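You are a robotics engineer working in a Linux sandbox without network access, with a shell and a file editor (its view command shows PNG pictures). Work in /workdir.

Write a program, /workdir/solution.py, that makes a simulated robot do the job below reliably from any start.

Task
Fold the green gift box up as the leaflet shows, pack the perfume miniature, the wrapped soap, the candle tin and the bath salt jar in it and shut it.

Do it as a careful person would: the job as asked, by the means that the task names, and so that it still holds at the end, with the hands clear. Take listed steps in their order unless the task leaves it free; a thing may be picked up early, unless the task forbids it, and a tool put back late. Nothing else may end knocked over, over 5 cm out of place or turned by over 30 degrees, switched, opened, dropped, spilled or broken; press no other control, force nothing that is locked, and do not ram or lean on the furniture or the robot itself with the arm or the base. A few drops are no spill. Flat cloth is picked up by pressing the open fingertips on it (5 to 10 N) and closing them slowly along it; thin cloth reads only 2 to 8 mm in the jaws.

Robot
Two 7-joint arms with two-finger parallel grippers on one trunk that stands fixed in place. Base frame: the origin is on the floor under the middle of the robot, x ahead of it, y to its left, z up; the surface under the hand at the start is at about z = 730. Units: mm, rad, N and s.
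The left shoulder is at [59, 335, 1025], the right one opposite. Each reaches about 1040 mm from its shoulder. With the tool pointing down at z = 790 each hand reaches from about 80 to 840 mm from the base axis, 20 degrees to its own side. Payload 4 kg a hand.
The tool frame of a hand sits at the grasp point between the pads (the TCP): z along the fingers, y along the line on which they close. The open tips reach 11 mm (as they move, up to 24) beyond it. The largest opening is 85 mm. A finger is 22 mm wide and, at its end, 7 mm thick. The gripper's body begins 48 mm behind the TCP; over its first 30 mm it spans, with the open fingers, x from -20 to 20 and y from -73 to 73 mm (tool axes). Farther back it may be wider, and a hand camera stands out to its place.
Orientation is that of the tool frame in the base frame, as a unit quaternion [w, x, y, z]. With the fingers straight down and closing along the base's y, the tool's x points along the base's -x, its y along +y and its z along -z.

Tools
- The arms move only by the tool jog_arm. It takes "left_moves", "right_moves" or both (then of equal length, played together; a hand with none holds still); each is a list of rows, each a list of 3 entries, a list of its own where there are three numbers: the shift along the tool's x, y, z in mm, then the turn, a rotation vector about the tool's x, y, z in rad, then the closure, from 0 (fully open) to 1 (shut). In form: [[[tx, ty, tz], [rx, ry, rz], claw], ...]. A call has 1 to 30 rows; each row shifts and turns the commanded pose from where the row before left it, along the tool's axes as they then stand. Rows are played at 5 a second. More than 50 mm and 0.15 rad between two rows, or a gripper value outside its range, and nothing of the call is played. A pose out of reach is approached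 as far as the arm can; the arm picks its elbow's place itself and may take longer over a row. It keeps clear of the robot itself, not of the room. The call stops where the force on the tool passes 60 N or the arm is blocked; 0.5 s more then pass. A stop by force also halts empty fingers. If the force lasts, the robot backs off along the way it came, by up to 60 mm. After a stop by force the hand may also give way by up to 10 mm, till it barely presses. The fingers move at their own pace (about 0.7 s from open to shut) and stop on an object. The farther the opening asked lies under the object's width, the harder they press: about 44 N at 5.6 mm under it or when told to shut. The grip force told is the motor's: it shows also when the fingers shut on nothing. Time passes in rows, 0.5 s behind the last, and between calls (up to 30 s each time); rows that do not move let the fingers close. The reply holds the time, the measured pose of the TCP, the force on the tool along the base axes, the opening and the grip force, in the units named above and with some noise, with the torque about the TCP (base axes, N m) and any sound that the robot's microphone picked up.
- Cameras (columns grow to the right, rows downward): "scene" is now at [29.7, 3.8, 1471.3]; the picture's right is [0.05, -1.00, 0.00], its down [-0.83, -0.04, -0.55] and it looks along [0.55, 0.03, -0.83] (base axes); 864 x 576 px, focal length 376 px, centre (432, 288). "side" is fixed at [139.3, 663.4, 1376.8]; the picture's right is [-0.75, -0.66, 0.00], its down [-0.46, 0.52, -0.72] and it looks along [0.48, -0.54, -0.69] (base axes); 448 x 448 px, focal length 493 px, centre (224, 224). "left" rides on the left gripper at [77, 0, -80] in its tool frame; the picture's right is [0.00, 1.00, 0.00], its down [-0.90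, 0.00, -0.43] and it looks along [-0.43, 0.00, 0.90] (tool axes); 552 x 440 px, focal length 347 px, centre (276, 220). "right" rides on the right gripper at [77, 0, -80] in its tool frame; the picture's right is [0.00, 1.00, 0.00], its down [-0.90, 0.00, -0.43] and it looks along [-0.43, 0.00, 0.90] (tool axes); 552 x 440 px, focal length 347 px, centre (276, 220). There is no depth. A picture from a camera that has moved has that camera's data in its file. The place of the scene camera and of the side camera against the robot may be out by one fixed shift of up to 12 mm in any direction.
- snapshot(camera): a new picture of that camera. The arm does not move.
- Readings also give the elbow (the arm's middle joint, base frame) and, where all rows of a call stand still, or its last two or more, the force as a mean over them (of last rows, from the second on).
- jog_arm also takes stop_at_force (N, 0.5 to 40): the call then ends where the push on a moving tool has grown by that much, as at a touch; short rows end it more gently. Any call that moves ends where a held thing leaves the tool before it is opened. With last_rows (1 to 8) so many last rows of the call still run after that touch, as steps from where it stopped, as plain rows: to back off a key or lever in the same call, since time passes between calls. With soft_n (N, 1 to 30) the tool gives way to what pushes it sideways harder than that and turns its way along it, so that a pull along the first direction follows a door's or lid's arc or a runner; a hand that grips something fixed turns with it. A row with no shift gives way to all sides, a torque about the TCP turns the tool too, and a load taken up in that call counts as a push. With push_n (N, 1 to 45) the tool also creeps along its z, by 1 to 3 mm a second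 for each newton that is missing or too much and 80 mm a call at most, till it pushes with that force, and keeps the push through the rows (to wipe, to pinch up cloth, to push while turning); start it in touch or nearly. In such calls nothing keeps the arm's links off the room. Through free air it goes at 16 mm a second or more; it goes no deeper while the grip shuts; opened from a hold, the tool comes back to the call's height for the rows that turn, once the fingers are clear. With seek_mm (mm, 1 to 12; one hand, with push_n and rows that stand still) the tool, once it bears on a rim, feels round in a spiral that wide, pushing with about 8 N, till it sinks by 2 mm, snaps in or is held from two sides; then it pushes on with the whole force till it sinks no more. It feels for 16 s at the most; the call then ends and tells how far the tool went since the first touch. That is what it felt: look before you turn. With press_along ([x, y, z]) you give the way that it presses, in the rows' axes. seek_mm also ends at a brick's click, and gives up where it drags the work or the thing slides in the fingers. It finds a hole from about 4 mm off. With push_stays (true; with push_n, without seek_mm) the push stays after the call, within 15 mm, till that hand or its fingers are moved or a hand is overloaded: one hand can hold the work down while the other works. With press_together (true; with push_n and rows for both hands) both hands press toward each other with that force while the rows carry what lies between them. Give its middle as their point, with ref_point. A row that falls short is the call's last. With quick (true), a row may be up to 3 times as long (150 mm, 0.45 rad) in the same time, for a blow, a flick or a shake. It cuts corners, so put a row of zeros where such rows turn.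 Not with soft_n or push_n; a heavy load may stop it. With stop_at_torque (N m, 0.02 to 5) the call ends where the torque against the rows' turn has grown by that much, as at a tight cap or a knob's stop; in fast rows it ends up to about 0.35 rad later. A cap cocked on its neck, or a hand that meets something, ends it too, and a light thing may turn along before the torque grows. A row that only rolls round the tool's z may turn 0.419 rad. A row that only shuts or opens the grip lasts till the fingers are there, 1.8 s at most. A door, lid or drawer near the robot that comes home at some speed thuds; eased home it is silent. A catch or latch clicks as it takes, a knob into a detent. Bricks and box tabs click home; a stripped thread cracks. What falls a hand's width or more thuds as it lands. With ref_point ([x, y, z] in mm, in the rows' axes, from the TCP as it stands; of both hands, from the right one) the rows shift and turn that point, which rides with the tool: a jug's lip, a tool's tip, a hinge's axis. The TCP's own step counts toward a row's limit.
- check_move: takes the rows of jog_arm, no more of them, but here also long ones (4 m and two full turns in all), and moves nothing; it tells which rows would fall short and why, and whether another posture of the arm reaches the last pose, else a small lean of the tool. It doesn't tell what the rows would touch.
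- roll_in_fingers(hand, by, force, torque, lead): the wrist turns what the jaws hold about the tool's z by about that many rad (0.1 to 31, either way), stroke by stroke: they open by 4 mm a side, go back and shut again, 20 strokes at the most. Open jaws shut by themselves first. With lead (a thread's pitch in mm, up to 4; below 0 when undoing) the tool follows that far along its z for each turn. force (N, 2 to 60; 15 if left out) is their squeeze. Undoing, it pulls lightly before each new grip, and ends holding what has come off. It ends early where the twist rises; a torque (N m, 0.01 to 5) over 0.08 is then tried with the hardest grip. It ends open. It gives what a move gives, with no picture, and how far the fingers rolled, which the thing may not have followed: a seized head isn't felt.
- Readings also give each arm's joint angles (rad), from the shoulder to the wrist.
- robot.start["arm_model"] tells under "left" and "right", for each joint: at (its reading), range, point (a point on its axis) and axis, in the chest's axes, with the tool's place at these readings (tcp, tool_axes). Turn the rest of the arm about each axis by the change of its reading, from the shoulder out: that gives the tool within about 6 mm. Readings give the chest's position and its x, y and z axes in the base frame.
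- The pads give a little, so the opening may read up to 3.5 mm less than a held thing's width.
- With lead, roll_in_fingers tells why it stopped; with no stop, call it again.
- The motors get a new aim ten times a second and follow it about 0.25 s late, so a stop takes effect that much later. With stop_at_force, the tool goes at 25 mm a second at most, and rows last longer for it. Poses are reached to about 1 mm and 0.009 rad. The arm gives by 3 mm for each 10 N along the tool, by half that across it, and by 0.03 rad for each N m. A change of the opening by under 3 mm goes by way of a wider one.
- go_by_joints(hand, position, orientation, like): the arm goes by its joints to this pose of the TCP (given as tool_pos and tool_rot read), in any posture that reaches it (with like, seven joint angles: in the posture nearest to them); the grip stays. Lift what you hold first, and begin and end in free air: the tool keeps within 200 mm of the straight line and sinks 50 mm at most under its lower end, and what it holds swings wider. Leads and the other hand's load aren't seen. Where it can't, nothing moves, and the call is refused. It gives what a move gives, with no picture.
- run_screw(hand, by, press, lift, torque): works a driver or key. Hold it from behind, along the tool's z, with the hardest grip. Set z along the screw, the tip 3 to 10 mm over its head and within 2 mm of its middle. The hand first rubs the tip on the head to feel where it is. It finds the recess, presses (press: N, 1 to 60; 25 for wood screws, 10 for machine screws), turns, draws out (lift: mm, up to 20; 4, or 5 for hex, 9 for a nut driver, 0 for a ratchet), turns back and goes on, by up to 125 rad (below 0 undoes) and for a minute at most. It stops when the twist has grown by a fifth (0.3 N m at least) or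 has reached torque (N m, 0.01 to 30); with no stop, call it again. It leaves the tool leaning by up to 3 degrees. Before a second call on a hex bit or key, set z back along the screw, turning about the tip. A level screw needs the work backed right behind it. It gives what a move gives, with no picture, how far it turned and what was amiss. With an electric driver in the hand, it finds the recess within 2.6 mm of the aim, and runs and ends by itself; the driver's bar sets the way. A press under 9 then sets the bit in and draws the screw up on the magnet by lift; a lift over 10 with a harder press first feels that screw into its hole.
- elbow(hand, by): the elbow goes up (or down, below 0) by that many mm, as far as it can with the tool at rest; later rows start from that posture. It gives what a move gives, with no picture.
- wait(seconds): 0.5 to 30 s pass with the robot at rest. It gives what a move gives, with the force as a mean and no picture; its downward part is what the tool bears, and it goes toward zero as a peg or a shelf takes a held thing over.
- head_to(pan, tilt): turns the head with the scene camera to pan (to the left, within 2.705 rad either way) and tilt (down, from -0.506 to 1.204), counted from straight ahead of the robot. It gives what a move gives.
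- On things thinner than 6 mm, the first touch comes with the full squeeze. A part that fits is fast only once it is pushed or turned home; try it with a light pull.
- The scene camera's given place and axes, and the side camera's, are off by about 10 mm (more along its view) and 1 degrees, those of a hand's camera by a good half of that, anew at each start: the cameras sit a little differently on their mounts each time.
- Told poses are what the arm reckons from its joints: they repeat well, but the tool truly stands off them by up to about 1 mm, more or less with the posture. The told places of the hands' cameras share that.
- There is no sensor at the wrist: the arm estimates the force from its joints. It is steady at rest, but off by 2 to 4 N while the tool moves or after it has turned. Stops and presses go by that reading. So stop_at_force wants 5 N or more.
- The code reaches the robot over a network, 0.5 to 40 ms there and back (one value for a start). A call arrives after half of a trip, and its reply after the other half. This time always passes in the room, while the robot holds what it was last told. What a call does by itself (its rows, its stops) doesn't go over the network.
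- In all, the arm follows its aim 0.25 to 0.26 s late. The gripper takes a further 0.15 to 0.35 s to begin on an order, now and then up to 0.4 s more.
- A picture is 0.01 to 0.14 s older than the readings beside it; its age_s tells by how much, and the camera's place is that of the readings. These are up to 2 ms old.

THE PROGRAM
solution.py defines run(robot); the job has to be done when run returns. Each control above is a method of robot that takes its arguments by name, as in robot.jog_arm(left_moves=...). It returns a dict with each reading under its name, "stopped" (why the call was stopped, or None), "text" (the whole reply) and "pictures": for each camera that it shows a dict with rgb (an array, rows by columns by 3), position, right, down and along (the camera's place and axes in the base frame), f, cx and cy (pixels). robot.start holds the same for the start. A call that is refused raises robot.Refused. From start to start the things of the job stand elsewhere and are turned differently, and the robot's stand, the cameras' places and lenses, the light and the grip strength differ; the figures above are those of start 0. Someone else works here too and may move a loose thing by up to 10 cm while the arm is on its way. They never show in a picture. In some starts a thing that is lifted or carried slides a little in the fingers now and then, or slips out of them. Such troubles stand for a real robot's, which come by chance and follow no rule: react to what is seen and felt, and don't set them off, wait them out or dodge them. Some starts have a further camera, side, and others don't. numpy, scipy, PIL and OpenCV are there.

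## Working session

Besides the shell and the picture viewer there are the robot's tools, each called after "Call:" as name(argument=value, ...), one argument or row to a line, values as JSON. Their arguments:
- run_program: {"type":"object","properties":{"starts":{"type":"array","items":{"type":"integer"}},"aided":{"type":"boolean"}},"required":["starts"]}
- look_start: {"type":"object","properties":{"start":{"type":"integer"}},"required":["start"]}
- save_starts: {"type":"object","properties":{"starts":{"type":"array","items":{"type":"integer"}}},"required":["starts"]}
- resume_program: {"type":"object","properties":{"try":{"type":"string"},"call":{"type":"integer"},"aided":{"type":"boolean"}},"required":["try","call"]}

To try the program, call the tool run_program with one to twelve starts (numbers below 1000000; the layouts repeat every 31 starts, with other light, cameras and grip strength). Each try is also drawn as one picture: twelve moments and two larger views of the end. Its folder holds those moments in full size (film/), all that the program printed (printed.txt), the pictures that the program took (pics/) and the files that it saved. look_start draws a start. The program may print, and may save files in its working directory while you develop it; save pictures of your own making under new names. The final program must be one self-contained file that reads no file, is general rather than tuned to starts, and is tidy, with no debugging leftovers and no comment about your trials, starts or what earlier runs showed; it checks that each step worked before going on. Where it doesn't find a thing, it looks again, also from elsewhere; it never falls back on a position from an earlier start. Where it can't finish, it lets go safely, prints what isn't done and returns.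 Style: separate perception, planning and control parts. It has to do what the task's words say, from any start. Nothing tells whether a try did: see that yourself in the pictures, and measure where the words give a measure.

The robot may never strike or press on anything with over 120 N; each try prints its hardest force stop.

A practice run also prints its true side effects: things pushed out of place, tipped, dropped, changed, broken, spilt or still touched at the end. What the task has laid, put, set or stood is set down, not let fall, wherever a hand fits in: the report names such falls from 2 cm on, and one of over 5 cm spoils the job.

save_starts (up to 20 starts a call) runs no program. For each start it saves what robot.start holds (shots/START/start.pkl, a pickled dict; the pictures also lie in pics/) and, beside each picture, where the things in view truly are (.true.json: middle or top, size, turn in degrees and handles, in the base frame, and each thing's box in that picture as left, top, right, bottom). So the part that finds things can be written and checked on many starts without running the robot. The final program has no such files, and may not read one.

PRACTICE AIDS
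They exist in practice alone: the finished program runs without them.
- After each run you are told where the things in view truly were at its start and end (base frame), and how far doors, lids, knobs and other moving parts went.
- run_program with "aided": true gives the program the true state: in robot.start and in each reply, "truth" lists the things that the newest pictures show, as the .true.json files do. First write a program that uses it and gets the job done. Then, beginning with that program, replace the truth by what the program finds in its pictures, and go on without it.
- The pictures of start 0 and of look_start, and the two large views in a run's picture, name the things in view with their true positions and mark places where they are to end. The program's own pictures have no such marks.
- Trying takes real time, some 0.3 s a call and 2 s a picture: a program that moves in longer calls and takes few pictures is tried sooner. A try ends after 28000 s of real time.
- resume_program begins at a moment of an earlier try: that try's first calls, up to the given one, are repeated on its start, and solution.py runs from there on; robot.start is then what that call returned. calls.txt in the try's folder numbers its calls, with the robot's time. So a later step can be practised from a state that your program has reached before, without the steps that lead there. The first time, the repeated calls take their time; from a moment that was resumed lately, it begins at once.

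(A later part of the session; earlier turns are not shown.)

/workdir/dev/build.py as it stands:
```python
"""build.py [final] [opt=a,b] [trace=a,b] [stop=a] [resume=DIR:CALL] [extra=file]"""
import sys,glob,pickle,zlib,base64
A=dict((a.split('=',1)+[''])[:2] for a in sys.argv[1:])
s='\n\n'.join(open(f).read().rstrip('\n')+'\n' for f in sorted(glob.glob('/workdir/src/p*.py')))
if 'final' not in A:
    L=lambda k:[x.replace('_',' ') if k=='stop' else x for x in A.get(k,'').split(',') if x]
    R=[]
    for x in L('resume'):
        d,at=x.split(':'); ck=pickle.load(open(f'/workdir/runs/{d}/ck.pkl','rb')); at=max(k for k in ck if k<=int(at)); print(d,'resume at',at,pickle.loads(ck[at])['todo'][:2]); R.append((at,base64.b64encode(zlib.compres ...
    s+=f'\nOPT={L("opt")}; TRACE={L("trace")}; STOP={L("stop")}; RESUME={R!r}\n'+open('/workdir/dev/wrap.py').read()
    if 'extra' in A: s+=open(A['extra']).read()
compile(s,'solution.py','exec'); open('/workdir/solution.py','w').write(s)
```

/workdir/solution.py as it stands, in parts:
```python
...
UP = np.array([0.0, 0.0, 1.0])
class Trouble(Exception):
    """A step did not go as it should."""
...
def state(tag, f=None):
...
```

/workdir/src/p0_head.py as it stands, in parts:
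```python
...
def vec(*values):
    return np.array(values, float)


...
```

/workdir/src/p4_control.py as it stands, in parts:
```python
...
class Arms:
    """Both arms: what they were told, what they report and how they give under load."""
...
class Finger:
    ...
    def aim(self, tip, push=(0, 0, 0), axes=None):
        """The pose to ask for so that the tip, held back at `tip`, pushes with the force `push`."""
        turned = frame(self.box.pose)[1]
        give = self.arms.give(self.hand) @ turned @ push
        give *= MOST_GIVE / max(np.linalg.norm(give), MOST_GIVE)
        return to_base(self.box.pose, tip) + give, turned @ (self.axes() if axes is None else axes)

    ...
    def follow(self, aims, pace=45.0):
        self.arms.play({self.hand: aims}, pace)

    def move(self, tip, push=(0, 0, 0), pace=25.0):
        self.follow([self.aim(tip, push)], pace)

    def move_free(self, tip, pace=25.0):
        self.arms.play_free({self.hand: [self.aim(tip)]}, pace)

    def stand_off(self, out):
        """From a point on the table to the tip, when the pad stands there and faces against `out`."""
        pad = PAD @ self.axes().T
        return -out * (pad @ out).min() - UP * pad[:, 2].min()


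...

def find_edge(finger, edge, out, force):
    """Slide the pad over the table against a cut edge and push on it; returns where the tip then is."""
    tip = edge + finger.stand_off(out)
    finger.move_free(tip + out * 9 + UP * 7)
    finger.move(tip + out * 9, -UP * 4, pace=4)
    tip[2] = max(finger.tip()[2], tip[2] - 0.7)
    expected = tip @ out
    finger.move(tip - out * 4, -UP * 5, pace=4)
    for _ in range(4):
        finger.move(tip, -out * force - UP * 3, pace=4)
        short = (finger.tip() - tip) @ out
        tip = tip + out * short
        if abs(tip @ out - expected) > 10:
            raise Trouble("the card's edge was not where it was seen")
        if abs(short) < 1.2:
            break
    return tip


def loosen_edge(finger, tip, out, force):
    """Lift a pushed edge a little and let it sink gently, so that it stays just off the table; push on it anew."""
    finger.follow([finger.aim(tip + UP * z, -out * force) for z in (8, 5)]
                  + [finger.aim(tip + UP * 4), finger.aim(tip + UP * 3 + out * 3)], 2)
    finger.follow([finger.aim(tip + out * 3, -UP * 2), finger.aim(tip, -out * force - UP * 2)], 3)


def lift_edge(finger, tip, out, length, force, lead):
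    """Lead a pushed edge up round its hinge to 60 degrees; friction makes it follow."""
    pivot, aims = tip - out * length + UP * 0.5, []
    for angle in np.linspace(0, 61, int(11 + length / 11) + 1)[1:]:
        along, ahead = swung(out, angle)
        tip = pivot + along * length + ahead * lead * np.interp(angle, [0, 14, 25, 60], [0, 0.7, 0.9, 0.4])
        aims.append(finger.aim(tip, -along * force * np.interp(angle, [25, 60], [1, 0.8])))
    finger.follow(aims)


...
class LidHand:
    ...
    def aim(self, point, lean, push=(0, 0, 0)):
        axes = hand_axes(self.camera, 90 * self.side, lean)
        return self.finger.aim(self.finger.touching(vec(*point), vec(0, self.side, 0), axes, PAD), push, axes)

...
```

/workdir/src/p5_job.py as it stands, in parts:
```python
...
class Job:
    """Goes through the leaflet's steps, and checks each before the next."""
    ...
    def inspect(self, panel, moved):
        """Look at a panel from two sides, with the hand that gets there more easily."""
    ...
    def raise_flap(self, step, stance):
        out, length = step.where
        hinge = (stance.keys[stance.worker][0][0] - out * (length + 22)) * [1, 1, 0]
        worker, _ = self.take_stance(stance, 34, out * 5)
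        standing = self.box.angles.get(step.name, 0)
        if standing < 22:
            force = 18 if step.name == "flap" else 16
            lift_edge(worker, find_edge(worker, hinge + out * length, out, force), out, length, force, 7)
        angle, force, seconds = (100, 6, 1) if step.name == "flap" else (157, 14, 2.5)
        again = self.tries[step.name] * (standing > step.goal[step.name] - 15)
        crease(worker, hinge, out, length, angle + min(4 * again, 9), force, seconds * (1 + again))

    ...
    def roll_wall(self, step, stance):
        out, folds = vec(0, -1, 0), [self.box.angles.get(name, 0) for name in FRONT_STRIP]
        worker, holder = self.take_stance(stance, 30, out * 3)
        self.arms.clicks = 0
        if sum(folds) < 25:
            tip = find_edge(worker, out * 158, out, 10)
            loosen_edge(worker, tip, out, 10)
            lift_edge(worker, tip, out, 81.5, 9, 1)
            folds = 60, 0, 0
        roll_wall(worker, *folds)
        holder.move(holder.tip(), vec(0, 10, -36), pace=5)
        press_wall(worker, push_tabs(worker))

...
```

View /workdir/v/m.png

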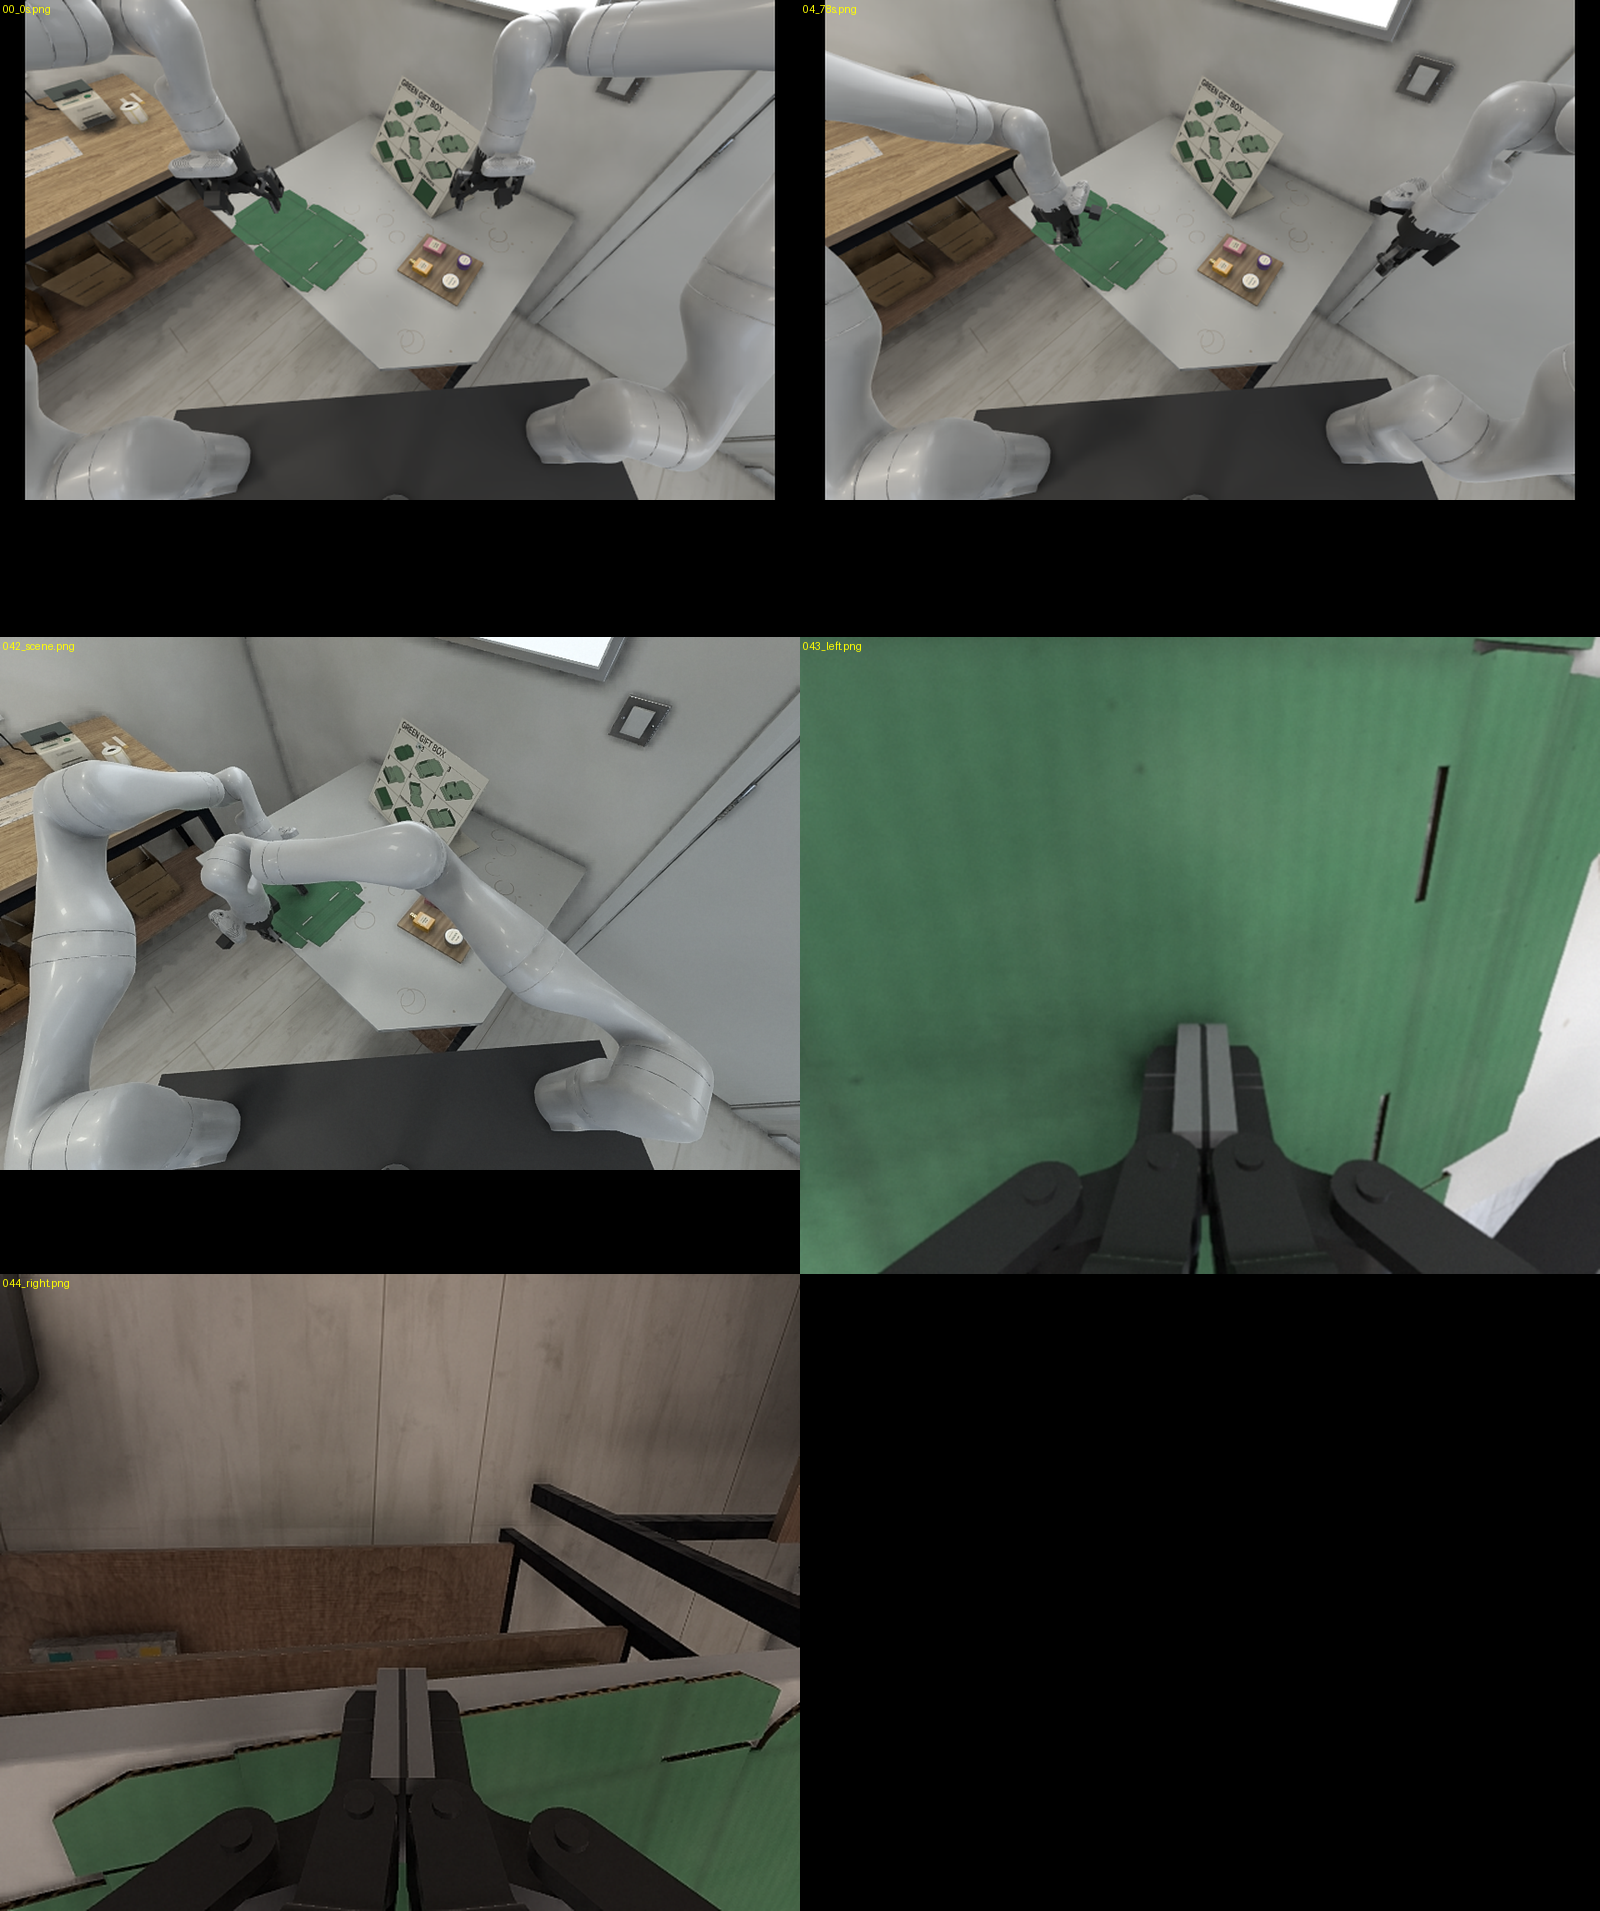

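```bash
cd /workdir && python3 - <<'E'
p='src/p4_control.py'; s=open(p).read()
old=s[s.index('def find_edge'):s.index('def lift_edge')]
new='''def find_edge(finger, edge, out, force):
    """Slide the pad against a cut edge and push on it; returns where the tip then is, and 1 N onto the table."""
    tip = edge + finger.stand_off(out)
    finger.move_free(tip + out * 9 + UP * 7)
    finger.move(tip + out * 9 - UP * 5, pace=4)
    sunk = tip[2] - finger.tip()[2]
    if sunk < 2.8:
        tip, down = tip - UP * min(sunk, 0.7), -UP
    else:   # the finger is past the table's edge
        tip, down = tip + UP * 0.5, UP * 0
        finger.move(tip + out * 9)
    expected = tip @ out
    finger.move(tip - out * 4, down * 5, pace=4)
    for _ in range(4):
        finger.move(tip, down * 3 - out * force, pace=4)
        short = (finger.tip() - tip) @ out
        tip = tip + out * short
        if abs(tip @ out - expected) > 10:
            raise Trouble("the card's edge was not where it was seen")
        if abs(short) < 1.2:
            break
    return tip, down


def loosen_edge(finger, tip, down, out, force):
    """Lift a pushed edge a little and let it sink gently, so that it stays just off the table; push on it anew."""
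    finger.follow([finger.aim(tip + UP * z, -out * force) for z in (8, 5)]
                  + [finger.aim(tip + UP * 4), finger.aim(tip + UP * 3 + out * 3)], 2)
    finger.follow([finger.aim(tip + out * 3, down * 2), finger.aim(tip, down * 2 - out * force)], 3)


'''
s=s.replace(old,new); open(p,'w').write(s)
p='src/p5_job.py'; s=open(p).read()
s=s.replace("lift_edge(worker, find_edge(worker, hinge + out * length, out, force), out, length, force, 7)","tip, _ = find_edge(worker, hinge + out * length, out, force)\n            lift_edge(worker, tip, out, length, force, 7)")
s=s.replace("""            tip = find_edge(worker, out * 158, out, 10)
            loosen_edge(worker, tip, out, 10)""","""            tip, down = find_edge(worker, out * 158, out, 10)
            loosen_edge(worker, tip, down, out, 10)""")
open(p,'w').write(s)
E
cat > dev/x4.py <<'E'
TRIES=1
import inspect
_pl=Arms.play
def play(s,paths,pace=45.0):
    names=[f.function for f in inspect.stack()[1:6]]
    name=next(n for n in names if n not in('follow','move','move_free','play_free','g','grip','trace','carry'))
    n=max(map(len,paths.values()))
    parts=[paths]
    if name in globals().get('SPLIT',()) and n>3: parts=[{h:p[i:i+3] for h,p in paths.items()} for i in range(0,n,3)]
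    for part in parts:
        try: _pl(s,part,pace)
        finally:
            if name not in('travel','rise'): state('#%d '%s.robot.n+name[:12])
Arms.play=play
_adv=Job.advance
def adv(s):
    _adv(s)
    s.count=getattr(s,'count',0)+1
    if s.count>=globals().get('STEPS',1): raise SystemExit
Job.advance=adv
E
python3 dev/build.py resume=067_start16:24,067_start0:174,067_start10:166 extra=dev/x4.py; echo "STEPS=2" >> solution.py
```

```text
067_start16 resume at 24 ['left side', 'right side']
067_start0 resume at 174 ['front wall', 'tabs']
067_start10 resume at 166 ['front wall', 'tabs']
```

Call:
resume_program(
  try="067_start16",
  call=24,
  aided=true,
)

```text
start 16: the program ran to its end; ended at 107 s after 35 calls; force stops 0; side effects: none; picture: runs/069_start16/film.png
truly, at the start (base frame, mm): green gift box middle [611.0, 226.0, 731.0], turned -41.0 degrees; perfume miniature middle [492.0, -106.0, 749.0], turned -39.0 degrees; green gift box inside top [612.0, 227.0, 733.0], turned -41.0 degrees; wrapped soap middle [558.0, -159.0, 749.0], turned -35.0 degrees; candle tin middle [429.0, -184.0, 750.0], turned -39.0 degrees; bath salt jar middle [495.0, -237.0, 751.0], turned -39.0 degrees; goods board middle [495.0, -170.0, 734.0], turned -39.0 degrees; green gift box left front ear middle [460.0, 229.0, 731.0], turned to 0.0 degrees (shut 90.0, open 0.0); green gift box left side middle [523.0, 302.0, 731.0], turned to 0.0 degrees (shut 90.0, open 0.0); green gift box front wall middle [548.0, 154.0, 731.0], turned to -0.0 degrees (shut 90.0, open 0.0); green gift box wall top middle [533.0, 137.0, 731.0], turned to -0.0 degrees (shut 90.0, open 0.0); green gift box inner wall middle [519.0, 120.0, 731.0], turned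 to 0.0 degrees (shut 90.0, open 0.0); green gift box left back ear middle [586.0, 373.0, 731.0], turned to 0.0 degrees (shut 90.0, open 0.0); green gift box back wall middle [674.0, 298.0, 731.0], turned to -0.0 degrees (shut 90.0, open 0.0); green gift box right front ear middle [634.0, 77.0, 731.0], turned to 0.0 degrees (shut 90.0, open 0.0); green gift box right side middle [698.0, 150.0, 731.0], turned to 0.0 degrees (shut 90.0, open 0.0)
truly, at the end (base frame, mm): green gift box middle [612.0, 225.0, 731.0], turned -40.0 degrees; perfume miniature middle [492.0, -106.0, 749.0], turned -39.0 degrees; green gift box inside top [613.0, 226.0, 733.0], turned -40.0 degrees; wrapped soap middle [558.0, -159.0, 749.0], turned -35.0 degrees; candle tin middle [429.0, -184.0, 750.0], turned -39.0 degrees; bath salt jar middle [495.0, -237.0, 751.0], turned -39.0 degrees; green gift box left side middle [524.0, 299.0, 732.0], turned to 0.1 degrees (shut 90.0, open 0.0); green gift box left front ear middle [462.0, 226.0, 732.0], turned to 0.0 degrees (shut 90.0, open 0.0); green gift box left back ear middle [586.0, 372.0, 732.0], turned to 0.1 degrees (shut 90.0, open 0.0); goods board middle [495.0, -170.0, 734.0], turned -39.0 degrees; green gift box left lid wing middle [654.0, 437.0, 732.0], turned to -0.0 degrees (shut 90.0, open 0.0); green gift box front wall middle [550.0, 152.0, 732.0], turned to 0.2 degrees (shut 90.0, open 0.0); green gift box wall top middle [536.0, 135.0, 732.0], turned to -0.0 degrees (shut 90.0, open 0.0); green gift box inner wall middle [521.0, 118.0, 732.0], turned to -0.0 degrees (shut 90.0, open 0.0); green gift box back wall middle [674.0, 298.0, 732.0], turned to 0.1 degrees (shut 90.0, open 0.0)
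truly, parts that move: green gift box left front ear turns from 90 (shut) to 0 (open) degrees: 0 at the start, 0 to 0 on the way, 0 at the end; green gift box left side turns from 90 (shut) to 0 (open) degrees: 0 at the start, 0 to 0.7 on the way, 0.1 at the end; green gift box front wall turns from 90 (shut) to 0 (open) degrees: -0 at the start, -0 to 0.2 on the way, 0.2 at the end; green gift box wall top turns from 90 (shut) to 0 (open) degrees: -0 at the start, -0 to -0 on the way, -0 at the end; green gift box inner wall turns from 90 (shut) to 0 (open) degrees: 0 at the start, 0 to 0 on the way, -0 at the end; green gift box left back ear turns from 90 (shut) to 0 (open) degrees: 0 at the start, 0 to 0.1 on the way, 0.1 at the end; green gift box back wall turns from 90 (shut) to 0 (open) degrees: -0 at the start, -0 to 0.1 on the way, 0.1 at the end; green gift box right front ear turns from 90 (shut) to 0 (open) degrees: 0 at the start, 0 to 0.3 on the way, 0.3 at the end
Giving up, since the left side stands at -1 degrees. Not done: left side, right side, left back ear, left front ear, right back ear, right front ear, front wall, tabs, left wing, right wing, flap, goods, lid
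```

Call:
resume_program(
  try="067_start0",
  call=174,
  aided=true,
)

```text
start 0: the program ran to its end; ended at 316 s after 48 calls; force stops 0; side effects: none; picture: runs/070_start0/film.png
truly, at the start (base frame, mm): green gift box middle [542.0, 140.0, 731.0], turned 79.0 degrees; perfume miniature middle [445.0, -126.0, 749.0], turned 51.0 degrees; green gift box inside top [540.0, 140.0, 733.0], turned 79.0 degrees; wrapped soap middle [498.0, -61.0, 749.0], turned 55.0 degrees; candle tin middle [522.0, -189.0, 750.0], turned 51.0 degrees; bath salt jar middle [576.0, -124.0, 751.0], turned 51.0 degrees; goods board middle [509.0, -124.0, 734.0], turned 51.0 degrees; green gift box back wall middle [448.0, 158.0, 731.0], turned to -0.0 degrees (shut 90.0, open 0.0); green gift box right side middle [564.0, 254.0, 731.0], turned to 0.0 degrees (shut 90.0, open 0.0); green gift box right back ear middle [470.0, 271.0, 731.0], turned to 0.0 degrees (shut 90.0, open 0.0); green gift box front wall middle [636.0, 122.0, 731.0], turned to -0.0 degrees (shut 90.0, open 0.0); green gift box left side middle [520.0, 26.0, 731.0], turned to 0.0 degrees (shut 90.0, open 0.0); green gift box wall top middle [658.0, 118.0, 731.0], turned to -0.0 degrees (shut 90.0, open 0.0); green gift box left back ear middle [427.0, 45.0, 731.0], turned to 0.0 degrees (shut 90.0, open 0.0); green gift box right front ear middle [659.0, 235.0, 731.0], turned to 0.0 degrees (shut 90.0, open 0.0); green gift box lid middle [359.0, 175.0, 731.0], turned to 0.0 degrees (shut 90.0, open 0.0)
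truly, at the end (base frame, mm): green gift box middle [520.0, 181.0, 731.0], turned 59.0 degrees; perfume miniature middle [445.0, -126.0, 749.0], turned 51.0 degrees; green gift box inside top [519.0, 182.0, 733.0], turned 59.0 degrees; wrapped soap middle [498.0, -61.0, 749.0], turned 55.0 degrees; candle tin middle [522.0, -189.0, 750.0], turned 51.0 degrees; bath salt jar middle [576.0, -124.0, 751.0], turned 51.0 degrees; green gift box right lid wing middle [413.0, 369.0, 732.0], turned to 0.0 degrees (shut 90.0, open 0.0); green gift box lid flap middle [286.0, 321.0, 732.0], turned to -0.0 degrees (shut 90.0, open 0.0); green gift box lid middle [360.0, 276.0, 732.0], turned to -0.1 degrees (shut 90.0, open 0.0); green gift box right back ear middle [497.0, 282.0, 750.0], turned to 93.4 degrees (shut 90.0, open 0.0); green gift box back wall middle [438.0, 230.0, 732.0], turned to 0.1 degrees (shut 90.0, open 0.0); green gift box left lid wing middle [303.0, 187.0, 732.0], turned to 0.0 degrees (shut 90.0, open 0.0); green gift box left back ear middle [420.0, 153.0, 750.0], turned to 95.0 degrees (shut 90.0, open 0.0); green gift box right side middle [570.0, 263.0, 751.0], turned to 90.4 degrees (shut 90.0, open 0.0); green gift box left side middle [470.0, 98.0, 751.0], turned to 89.6 degrees (shut 90.0, open 0.0); goods board middle [509.0, -124.0, 734.0], turned 51.0 degrees
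truly, parts that move: green gift box back wall turns from 90 (shut) to 0 (open) degrees: -0 at the start, -0 to 0.3 on the way, 0.1 at the end; green gift box right side turns from 90 (shut) to 0 (open) degrees: 0 at the start, 0 to 160.2 on the way, 90.4 at the end; green gift box right back ear turns from 90 (shut) to 0 (open) degrees: 0 at the start, -77.3 to 162.3 on the way, 93.4 at the end; green gift box front wall turns from 90 (shut) to 0 (open) degrees: -0 at the start, -0 to 90.8 on the way, 40.3 at the end; green gift box left side turns from 90 (shut) to 0 (open) degrees: 0 at the start, 0 to 160.1 on the way, 89.6 at the end; green gift box wall top turns from 90 (shut) to 0 (open) degrees: -0 at the start, -0 to 98.5 on the way, 55.8 at the end; green gift box left back ear turns from 90 (shut) to 0 (open) degrees: 0 at the start, -77 to 165.7 on the way, 95 at the end; green gift box right front ear turns from 90 (shut) to 0 (open) degrees: 0 at the start, -77.3 to 157.4 on the way, 86.6 at the end
Giving up, since the front wall stands at 42 degrees. Not done: front wall, tabs, left wing, right wing, flap, goods, lid
```

Call:
resume_program(
  try="067_start10",
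  call=166,
  aided=true,
)

```text
start 10: the program ran to its end; ended at 301 s after 47 calls; force stops 0; side effects: none; picture: runs/071_start10/film.png
truly, at the start (base frame, mm): green gift box middle [514.0, 169.0, 731.0], turned -16.0 degrees; perfume miniature middle [479.0, -116.0, 749.0], turned 4.0 degrees; green gift box inside top [514.0, 170.0, 733.0], turned -16.0 degrees; wrapped soap middle [563.0, -110.0, 749.0], turned 8.0 degrees; candle tin middle [486.0, -216.0, 750.0], turned 4.0 degrees; bath salt jar middle [570.0, -210.0, 751.0], turned 4.0 degrees; green gift box back wall middle [541.0, 261.0, 731.0], turned to -0.0 degrees (shut 90.0, open 0.0); green gift box left side middle [403.0, 201.0, 731.0], turned to 0.0 degrees (shut 90.0, open 0.0); green gift box front wall middle [487.0, 77.0, 731.0], turned to -0.0 degrees (shut 90.0, open 0.0); green gift box right side middle [625.0, 136.0, 731.0], turned to 0.0 degrees (shut 90.0, open 0.0); green gift box left back ear middle [430.0, 292.0, 731.0], turned to 0.0 degrees (shut 90.0, open 0.0); green gift box wall top middle [481.0, 55.0, 731.0], turned to -0.0 degrees (shut 90.0, open 0.0); green gift box right back ear middle [651.0, 228.0, 731.0], turned to 0.0 degrees (shut 90.0, open 0.0); green gift box left front ear middle [376.0, 108.0, 731.0], turned to 0.0 degrees (shut 90.0, open 0.0); green gift box inner wall middle [475.0, 34.0, 731.0], turned to 0.0 degrees (shut 90.0, open 0.0); green gift box right front ear middle [598.0, 44.0, 731.0], turned to 0.0 degrees (shut 90.0, open 0.0)
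truly, at the end (base frame, mm): green gift box middle [513.0, 169.0, 731.0], turned -16.0 degrees; perfume miniature middle [479.0, -116.0, 749.0], turned 4.0 degrees; green gift box inside top [514.0, 171.0, 733.0], turned -16.0 degrees; wrapped soap middle [563.0, -110.0, 749.0], turned 8.0 degrees; candle tin middle [486.0, -216.0, 750.0], turned 4.0 degrees; bath salt jar middle [570.0, -210.0, 751.0], turned 4.0 degrees; green gift box left lid wing middle [462.0, 379.0, 732.0], turned to 0.0 degrees (shut 90.0, open 0.0); green gift box left back ear middle [461.0, 259.0, 750.0], turned to 90.4 degrees (shut 90.0, open 0.0); green gift box left side middle [421.0, 195.0, 751.0], turned to 91.7 degrees (shut 90.0, open 0.0); green gift box lid middle [563.0, 348.0, 732.0], turned to -0.5 degrees (shut 90.0, open 0.0); green gift box back wall middle [539.0, 261.0, 732.0], turned to 0.4 degrees (shut 90.0, open 0.0); green gift box lid flap middle [586.0, 431.0, 732.0], turned to -0.0 degrees (shut 90.0, open 0.0); green gift box left front ear middle [424.0, 117.0, 750.0], turned to 88.0 degrees (shut 90.0, open 0.0); goods board middle [524.0, -161.0, 734.0], turned 4.0 degrees; green gift box right back ear middle [604.0, 218.0, 750.0], turned to 94.3 degrees (shut 90.0, open 0.0); green gift box inner wall middle [492.0, 92.0, 771.0], turned to 62.4 degrees (shut 90.0, open 0.0)
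truly, parts that move: green gift box back wall turns from 90 (shut) to 0 (open) degrees: -0 at the start, -0 to 1.1 on the way, 0.4 at the end; green gift box left side turns from 90 (shut) to 0 (open) degrees: 0 at the start, 0 to 160.5 on the way, 91.7 at the end; green gift box front wall turns from 90 (shut) to 0 (open) degrees: -0 at the start, -0 to 90.8 on the way, 51.6 at the end; green gift box right side turns from 90 (shut) to 0 (open) degrees: 0 at the start, 0 to 160.5 on the way, 91.4 at the end; green gift box left back ear turns from 90 (shut) to 0 (open) degrees: 0 at the start, -78.4 to 157.3 on the way, 90.4 at the end; green gift box wall top turns from 90 (shut) to 0 (open) degrees: -0 at the start, -0 to 99.1 on the way, 55.6 at the end; green gift box right back ear turns from 90 (shut) to 0 (open) degrees: 0 at the start, -78.4 to 162.1 on the way, 94.3 at the end; green gift box left front ear turns from 90 (shut) to 0 (open) degrees: 0 at the start, -78.5 to 158.4 on the way, 88 at the end
Giving up, since the front wall stands at 52 degrees. Not done: front wall, tabs, left wing, right wing, flap, goods, lid
```

```bash
cd /workdir && for r in runs/069* runs/070* runs/071*; do echo == $r; cut -c1-170 $r/log.txt | head -48; done
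```

```text
== runs/069_start16
#25 t56 LEFT SIDE cost 1.5 box [611, 227, -41]: r [-157, -29] cam180 lean14@-90; l [5, 0] cam-0 lean27@90
  #30 take_stance t64 Ls0 Lfe0 Lbe0 |l 4.9,-0.6,18.3 F0,1,-1 |r -156.9,-30.0,18.8 F-0,0,-1
  #31 hold_down t65 Ls0 Lfe0 Lbe0 |l 6.0,0.5,5.4 F-1,-1,-0 |r -157.2,-30.1,18.7 F0,0,0
  #32 hold_down t66 Ls0 Lfe0 Lbe0 |l 4.9,0.1,3.2 F-6,-1,-30 |r -157.3,-30.6,18.9 F0,1,-0
  #36 find_edge t68 Ls0 Lfe0 Lbe0 |l 4.9,0.1,3.1 F-6,-1,-29 |r -155.1,-30.9,8.2 F0,1,-0
  #37 find_edge t69 Ls0 Lfe0 Lbe0 |l 4.9,0.1,3.1 F-6,-1,-29 |r -154.2,-30.2,-3.8 F-0,0,0
  #38 find_edge t70 Ls0 Lfe0 Lbe0 |l 5.0,0.2,3.1 F-6,-1,-29 |r -154.5,-30.3,2.7 F-0,1,-1
  #39 find_edge t71 Ls1 Lfe0 Lbe0 |l 4.9,0.2,3.1 F-6,-1,-29 |r -145.7,-30.4,2.7 F3,0,-1
  #40 find_edge t72 Ls0 Lfe0 Lbe0 |l 4.9,0.2,3.1 F-6,-1,-29 |r -145.6,-30.5,2.9 F16,2,-1
  #41 lift_edge t76 Ls0 Lfe0 Lbe0 |l 5.2,0.4,3.1 F-7,-1,-29 |r -115.7,-33.1,26.7 F-0,0,-0
  #42 crease t78 Ls0 Lfe0 Lbe0 |l 5.2,0.4,3.1 F-7,-1,-29 |r -151.9,-31.0,6.6 F0,2,-1
  #43 crease t82 Ls0 Lfe0 Lbe0 |l 5.1,0.3,3.1 F-6,-1,-29 |r -76.5,-28.5,4.4 F0,2,-3
  #45 crease t86 Ls0 Lfe0 Lbe0 |l 5.0,0.3,3.1 F-6,-1,-29 |r -131.1,-30.7,28.3 F-0,1,-0
  look2 slr  err [ 1.6  0.1 -0.5] Ls1/0 Lfe0/0 Lbe-1/0 4.2s
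 #50 inspect left side
  look3 lsls  err [ 0.9 -0.2 -0.2] Ls-1/0 Lfe1/0 Lbe1/0 0.3s
  !! #56 t102 the left side stands at -1 degrees
  trouble    t102 Ls0 Lfe0 Lbe0 |l -104.3,24.7,113.9 F0,0,0
PRINT Giving up, since the left side stands at -1 degrees. Not done: left side, right side, left back ear, left front ear, right back ear, right front ear, front wall, ta
END #59 t107 real 78 cpu 11  todo ['left side', 'right side', 'left back ear']
== runs/070_start0
#175 t247 FRONT WALL cost 1.1 box [520, 181, 58]: r [0, -180] cam-90 lean14@-180; l [0, 35] cam90 lean27@45
  #180 take_stance t251 FW0 WT-0 IW-0 |l 0.6,35.1,18.3 F-1,-0,-1 |r -0.2,-180.4,17.8 F0,0,0
  #181 hold_down t253 FW0 WT-0 IW-0 |l -0.1,34.4,7.6 F0,1,0 |r -0.3,-180.4,18.0 F0,-0,-0
  #182 hold_down t254 FW0 WT-0 IW-0 |l -0.0,34.2,6.2 F-0,-0,-25 |r -0.5,-180.2,18.2 F1,-1,-1
  #186 find_edge t255 FW0 WT-0 IW-0 |l -0.1,34.2,6.2 F0,-0,-25 |r 0.2,-177.1,9.1 F0,-1,-1
  #187 find_edge t256 FW0 WT-0 IW-0 |l -0.1,34.2,6.2 F0,-0,-25 |r 0.6,-177.9,0.9 F2,-1,-5
  #188 find_edge t258 FW-0 WT-0 IW-0 |l -0.1,34.2,6.2 F0,-0,-25 |r -1.5,-169.0,1.1 F1,4,-5
  #189 find_edge t259 FW-0 WT-0 IW-0 |l -0.1,34.2,6.2 F0,-0,-25 |r -1.5,-168.9,1.1 F3,10,-4
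  #190 loosen_edge t262 FW1 WT1 IW1 |l -0.0,34.5,6.2 F-0,-1,-25 |r -1.1,-172.0,4.4 F2,-0,-1
  #191 loosen_edge t264 FW1 WT1 IW1 |l -0.0,34.5,6.2 F-0,-1,-25 |r -1.1,-168.6,1.0 F2,9,-3
  #192 lift_edge t268 FW55 WT10 IW9 |l -0.1,34.8,6.2 F-0,-1,-25 |r -3.0,-123.7,66.2 F2,1,-1
  #194 roll_wall t276 FW90 WT98 IW49 |l -0.1,34.8,6.2 F-0,-1,-25 |r -1.2,-37.6,3.9 F2,-6,-5
  #195 roll_wall t277 FW90 WT98 IW49 |l 0.1,34.9,6.2 F-0,10,-36 |r -1.2,-37.6,3.9 F2,-6,-5
  #196 push_tabs t278 FW88 WT98 IW50 |l 0.1,34.9,6.3 F-0,10,-36 |r -1.2,-38.8,4.1 F2,-10,2
  #197 push_tabs t280 FW88 WT97 IW58 |l 0.1,34.9,6.3 F-0,10,-36 |r -1.1,-42.3,3.8 F1,-14,4
  #198 push_tabs t281 FW88 WT96 IW60 |l 0.1,34.9,6.3 F-0,10,-36 |r -0.8,-43.5,5.1 F2,-20,4
  #199 push_tabs t282 FW88 WT96 IW62 |l 0.2,34.8,6.3 F-0,10,-36 |r -0.7,-43.8,5.1 F2,-24,4
  #200 push_tabs t282 FW88 WT91 IW69 |l 0.2,34.6,6.3 F-1,10,-36 |r -0.7,-45.4,5.6 F2,-24,4
  #201 push_tabs t283 FW88 WT79 IW87 |l 0.3,34.4,6.3 F-1,11,-36 |r 0.0,-50.5,9.1 F3,-21,0
  #202 push_tabs t284 FW88 WT75 IW95 |l 0.4,34.3,6.2 F-1,11,-36 |r 0.0,-52.8,9.4 F3,-24,-1
  #203 push_tabs t285 FW89 WT74 IW96 |l 0.4,34.3,6.2 F-1,11,-36 |r 0.0,-53.2,9.2 F-0,-16,-6
  #204 push_tabs t286 FW87 WT76 IW82 |l 0.4,34.4,6.2 F-1,11,-36 |r -0.9,-45.5,9.4 F2,-2,-1
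  #205 press_wall t288 FW36 WT58 IW54 |l 0.5,34.6,6.2 F-1,10,-36 |r -0.8,-72.6,51.6 F3,-1,-3
  #206 hold_down t289 FW30 WT65 IW63 |l 0.4,34.7,6.2 F-1,10,-36 |r -1.1,-72.4,42.9 F3,-1,-3
  #207 hold_down t290 FW30 WT66 IW64 |l 0.5,34.8,6.2 F-1,10,-36 |r -1.2,-72.4,40.4 F1,-0,-20
  look2 slr  err [-0.6  0.4 -0.3] FW38/40 WT63/56 IW63/51 4.5s
 #212 inspect front wall
  look3 lsls  err [ 0.2 -0.1 -0.3] FW42/40 WT52/56 IW56/51 0.3s
  !! #219 t311 the front wall stands at 42 degrees
  trouble    t311 FW40 WT56 IW51 |l 17.2,-110.4,124.6 F0,0,0
PRINT Giving up, since the front wall stands at 42 degrees. Not done: front wall, tabs, left wing, right wing, flap, goods, lid
END #222 t316 real 122 cpu 11 Ls90 Rs90 Lfe85 Rfe87 Lbe95 Rbe93 FW40 WT56 IW51 todo ['front wall', 'tabs', 'left wing']
== runs/071_start10
#167 t239 FRONT WALL cost 1.1 box [513, 168, -16]: r [0, -180] cam-82 lean0@-90; l [0, 52] cam45 lean27@90
  #172 take_stance t244 FW0 WT-0 IW-0 |l 0.4,51.7,17.7 F-1,0,1 |r -0.7,-179.6,17.8 F1,-1,0
  #173 hold_down t246 FW0 WT-0 IW-0 |l 0.1,51.6,8.1 F0,0,-1 |r -0.6,-179.6,17.8 F-0,0,0
  #174 hold_down t247 FW0 WT-0 IW-0 |l 0.4,52.1,5.8 F-2,-3,-25 |r -0.9,-179.8,17.9 F0,0,-0
  #178 find_edge t248 FW0 WT-0 IW-0 |l 0.3,52.1,5.8 F-2,-3,-25 |r -0.3,-178.5,7.1 F0,0,-0
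  #179 find_edge t249 FW0 WT-0 IW-0 |l 0.3,52.0,5.8 F-2,-3,-25 |r 0.2,-178.6,0.4 F2,3,-10
  #180 find_edge t251 FW-0 WT-0 IW-0 |l 0.3,52.0,5.8 F-2,-3,-25 |r 0.9,-169.4,0.3 F-0,5,-6
  #181 find_edge t252 FW-0 WT-0 IW-0 |l 0.3,52.0,5.8 F-2,-3,-25 |r 0.8,-169.1,0.5 F-1,9,-3
  #182 loosen_edge t255 FW1 WT1 IW1 |l 0.3,52.3,5.8 F-2,-3,-25 |r 0.2,-171.4,4.3 F0,-1,-1
  #183 loosen_edge t257 FW1 WT1 IW1 |l 0.3,52.3,5.7 F-2,-3,-25 |r -0.3,-168.8,0.4 F0,10,-2
  #184 lift_edge t261 FW54 WT9 IW8 |l 0.3,52.4,5.7 F-2,-3,-25 |r -0.7,-126.0,70.6 F0,2,-3
  #186 roll_wall t268 FW91 WT98 IW50 |l 0.3,52.4,5.8 F-2,-3,-25 |r -0.7,-38.9,3.4 F0,-5,-3
  #187 roll_wall t269 FW90 WT98 IW50 |l 0.2,52.5,5.7 F-0,10,-36 |r -0.6,-39.0,3.5 F0,-5,-3
  #188 push_tabs t270 FW88 WT98 IW53 |l 0.2,52.4,5.8 F-0,10,-36 |r -0.6,-40.9,4.0 F1,-9,2
  #189 push_tabs t272 FW88 WT98 IW58 |l 0.2,52.4,5.9 F-0,10,-36 |r -0.6,-42.8,4.1 F1,-14,3
  #190 push_tabs t272 FW88 WT97 IW60 tilt1 |l 0.2,52.4,6.0 F-0,10,-36 |r -0.5,-43.5,5.2 F1,-20,3
  #191 push_tabs t273 FW88 WT94 IW63 tilt1 |l 0.3,52.2,6.0 F-0,10,-36 |r -0.4,-44.3,5.2 F1,-23,4
  #192 push_tabs t274 FW88 WT82 IW83 |l 0.5,51.5,5.6 F-1,11,-35 |r 0.0,-49.6,5.7 F2,-17,1
  #193 push_tabs t275 FW89 WT74 IW96 |l 0.4,51.4,5.6 F-1,11,-35 |r 0.7,-53.3,7.6 F1,-19,-1
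  #194 push_tabs t276 FW89 WT70 IW104 |l 0.4,51.3,5.6 F-1,11,-35 |r 0.6,-56.5,7.9 F1,-20,-1
  #195 push_tabs t277 FW90 WT70 IW107 |l 0.5,51.2,5.6 F-1,11,-35 |r 0.9,-57.9,8.2 F0,-14,-7
  #196 push_tabs t278 FW90 WT70 IW107 |l 0.5,51.4,5.6 F-1,11,-35 |r 1.3,-51.2,9.2 F-0,-0,-1
  #197 press_wall t280 FW90 WT70 IW107 |l 0.4,52.1,5.6 F-1,10,-35 |r 0.4,-71.5,51.1 F-1,-2,-1
  #198 hold_down t281 FW90 WT70 IW107 |l 0.3,52.3,5.8 F-0,10,-36 |r 1.5,-71.7,43.4 F-1,-1,-4
  #199 hold_down t282 FW90 WT70 IW107 |l 0.4,52.5,5.8 F-0,10,-36 |r 1.5,-71.6,42.9 F-1,-1,-24
  look2 slr  err [0.9 0.3 0.4] FW51/52 WT59/56 IW59/62 0.2s
 #204 inspect front wall
  look3 lsls  err [ 1.  -0.1  0.5] FW52/52 WT45/56 IW72/62 0.3s
  !! #210 t296 the front wall stands at 52 degrees
  trouble    t296 FW52 WT56 IW62 |l 24.4,-81.5,128.8 F0,0,0
PRINT Giving up, since the front wall stands at 52 degrees. Not done: front wall, tabs, left wing, right wing, flap, goods, lid
END #213 t301 real 121 cpu 6 Ls92 Rs91 Lfe88 Rfe88 Lbe90 Rbe94 FW52 WT56 IW62 todo ['front wall', 'tabs', 'left wing']
```

```bash
cd /workdir && python3 - <<'E'
p='src/p4_control.py'; s=open(p).read()
old=s[s.index('def find_edge'):s.index('def lift_edge')]
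new='''def find_edge(finger, edge, out, force):
    """Slide the pad over the table against a cut edge and push on it; returns where the tip then is."""
    tip = edge + finger.stand_off(out)
    finger.move_free(tip + out * 9 + UP * 7)
    finger.move(tip + out * 9 - UP * 5, pace=4)
    sunk = tip[2] - finger.tip()[2]
    if sunk > 2.8:  # the finger is past the table's edge, and has to get over it first
        finger.follow([finger.aim(tip + UP + out * distance) for distance in (9, 9, -4)], 4)
    tip[2] -= min(sunk, 0.7)
    expected = tip @ out
    finger.move(tip - out * 4, -UP * 5, pace=4)
    for _ in range(4):
        finger.move(tip, -out * force - UP * 3, pace=4)
        short = (finger.tip() - tip) @ out
        tip = tip + out * short
        if abs(tip @ out - expected) > 10:
            raise Trouble("the card's edge was not where it was seen")
        if abs(short) < 1.2:
            break
    return tip


def loosen_edge(finger, tip, out, force):
    """Lift a pushed edge a little and let it sink gently, so that it stays just off the table; push on it anew."""
    finger.follow([finger.aim(tip + UP * z, -out * force) for z in (8, 5)]
                  + [finger.aim(tip + UP * 4), finger.aim(tip + UP * 3 + out * 3)], 2)
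    finger.follow([finger.aim(tip + out * 3, -UP * 2), finger.aim(tip, -out * force - UP * 2)], 3)


'''
s=s.replace(old,new); open(p,'w').write(s)
p='src/p5_job.py'; s=open(p).read()
s=s.replace("tip, _ = find_edge(worker, hinge + out * length, out, force)\n            lift_edge(worker, tip, out, length, force, 7)","lift_edge(worker, find_edge(worker, hinge + out * length, out, force), out, length, force, 7)")
s=s.replace("""            tip, down = find_edge(worker, out * 158, out, 10)
            loosen_edge(worker, tip, down, out, 10)""","""            tip = find_edge(worker, out * 158, out, 10)
            loosen_edge(worker, tip, out, 10)""")
open(p,'w').write(s)
E
cat dev/x4.py > dev/x5.py; cat >> dev/x5.py <<'E'
def push_tabs(finger):
    out, low = vec(0, -1, 0), finger.tip()[2] + 0.5
    for force, drag in ((10, .25), (16,.25), (20,.25), (23,.25), (25,.25), (25,.3), (22,-.5), (25,.45), (25,.45), (22,-.5), (25,.45), (25,.45),(22,-.5), (25,.45), (25,.45)):
        finger.move((0, finger.tip()[1] - 1, low), (out + UP * drag) * force, pace=3)
        if finger.tip()[1] < -66:   # the box is sliding
            break
    else:
        finger.move(finger.tip(), out * 16 - UP * 6, pace=4)
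    wall = min(finger.tip()[1] - 14, -73)
    finger.move(finger.tip() - out * 6, pace=6)
    return wall
E
python3 dev/build.py resume=067_start16:24,067_start0:174,067_start10:204 extra=dev/x5.py
```

```text
067_start16 resume at 24 ['left side', 'right side']
067_start0 resume at 174 ['front wall', 'tabs']
067_start10 resume at 204 ['tabs', 'left wing']
```

Call:
resume_program(
  try="067_start0",
  call=174,
  aided=true,
)

```text
start 0: the program ran to its end; ended at 309 s after 46 calls; force stops 0; side effects: none; picture: runs/072_start0/film.png
truly, at the start (base frame, mm): green gift box middle [542.0, 140.0, 731.0], turned 79.0 degrees; perfume miniature middle [445.0, -126.0, 749.0], turned 51.0 degrees; green gift box inside top [540.0, 140.0, 733.0], turned 79.0 degrees; wrapped soap middle [498.0, -61.0, 749.0], turned 55.0 degrees; candle tin middle [522.0, -189.0, 750.0], turned 51.0 degrees; bath salt jar middle [576.0, -124.0, 751.0], turned 51.0 degrees; goods board middle [509.0, -124.0, 734.0], turned 51.0 degrees; green gift box back wall middle [448.0, 158.0, 731.0], turned to -0.0 degrees (shut 90.0, open 0.0); green gift box right side middle [564.0, 254.0, 731.0], turned to 0.0 degrees (shut 90.0, open 0.0); green gift box right back ear middle [470.0, 271.0, 731.0], turned to 0.0 degrees (shut 90.0, open 0.0); green gift box front wall middle [636.0, 122.0, 731.0], turned to -0.0 degrees (shut 90.0, open 0.0); green gift box left side middle [520.0, 26.0, 731.0], turned to 0.0 degrees (shut 90.0, open 0.0); green gift box wall top middle [658.0, 118.0, 731.0], turned to -0.0 degrees (shut 90.0, open 0.0); green gift box left back ear middle [427.0, 45.0, 731.0], turned to 0.0 degrees (shut 90.0, open 0.0); green gift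 box right front ear middle [659.0, 235.0, 731.0], turned to 0.0 degrees (shut 90.0, open 0.0); green gift box lid middle [359.0, 175.0, 731.0], turned to 0.0 degrees (shut 90.0, open 0.0)
truly, at the end (base frame, mm): green gift box middle [520.0, 181.0, 731.0], turned 59.0 degrees; perfume miniature middle [445.0, -126.0, 749.0], turned 51.0 degrees; green gift box inside top [519.0, 182.0, 733.0], turned 59.0 degrees; wrapped soap middle [498.0, -61.0, 749.0], turned 55.0 degrees; candle tin middle [522.0, -189.0, 750.0], turned 51.0 degrees; bath salt jar middle [576.0, -124.0, 751.0], turned 51.0 degrees; green gift box wall top middle [584.0, 143.0, 770.0], turned to 87.8 degrees (shut 90.0, open 0.0); green gift box inner wall middle [580.0, 145.0, 751.0], turned to 91.1 degrees (shut 90.0, open 0.0); green gift box front wall middle [586.0, 142.0, 751.0], turned to 89.2 degrees (shut 90.0, open 0.0); green gift box left front ear middle [546.0, 81.0, 750.0], turned to 89.5 degrees (shut 90.0, open 0.0); green gift box right back ear middle [497.0, 282.0, 750.0], turned to 93.4 degrees (shut 90.0, open 0.0); green gift box right front ear middle [621.0, 206.0, 750.0], turned to 89.5 degrees (shut 90.0, open 0.0); green gift box back wall middle [438.0, 230.0, 732.0], turned to 0.1 degrees (shut 90.0, open 0.0); green gift box left back ear middle [421.0, 153.0, 750.0], turned to 95.0 degrees (shut 90.0, open 0.0); green gift box right side middle [570.0, 264.0, 751.0], turned to 91.0 degrees (shut 90.0, open 0.0); green gift box left side middle [471.0, 98.0, 751.0], turned to 90.8 degrees (shut 90.0, open 0.0)
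truly, parts that move: green gift box back wall turns from 90 (shut) to 0 (open) degrees: -0 at the start, -0 to 0.3 on the way, 0.1 at the end; green gift box right side turns from 90 (shut) to 0 (open) degrees: 0 at the start, 0 to 91.1 on the way, 91 at the end; green gift box right back ear turns from 90 (shut) to 0 (open) degrees: 0 at the start, 0 to 93.4 on the way, 93.4 at the end; green gift box front wall turns from 90 (shut) to 0 (open) degrees: -0 at the start, -0 to 90.8 on the way, 89.2 at the end; green gift box left side turns from 90 (shut) to 0 (open) degrees: 0 at the start, 0 to 91 on the way, 90.8 at the end; green gift box wall top turns from 90 (shut) to 0 (open) degrees: -0 at the start, -0 to 98.5 on the way, 87.8 at the end; green gift box left back ear turns from 90 (shut) to 0 (open) degrees: 0 at the start, 0 to 95 on the way, 95 at the end; green gift box right front ear turns from 90 (shut) to 0 (open) degrees: 0 at the start, 0 to 93.4 on the way, 89.5 at the end
```

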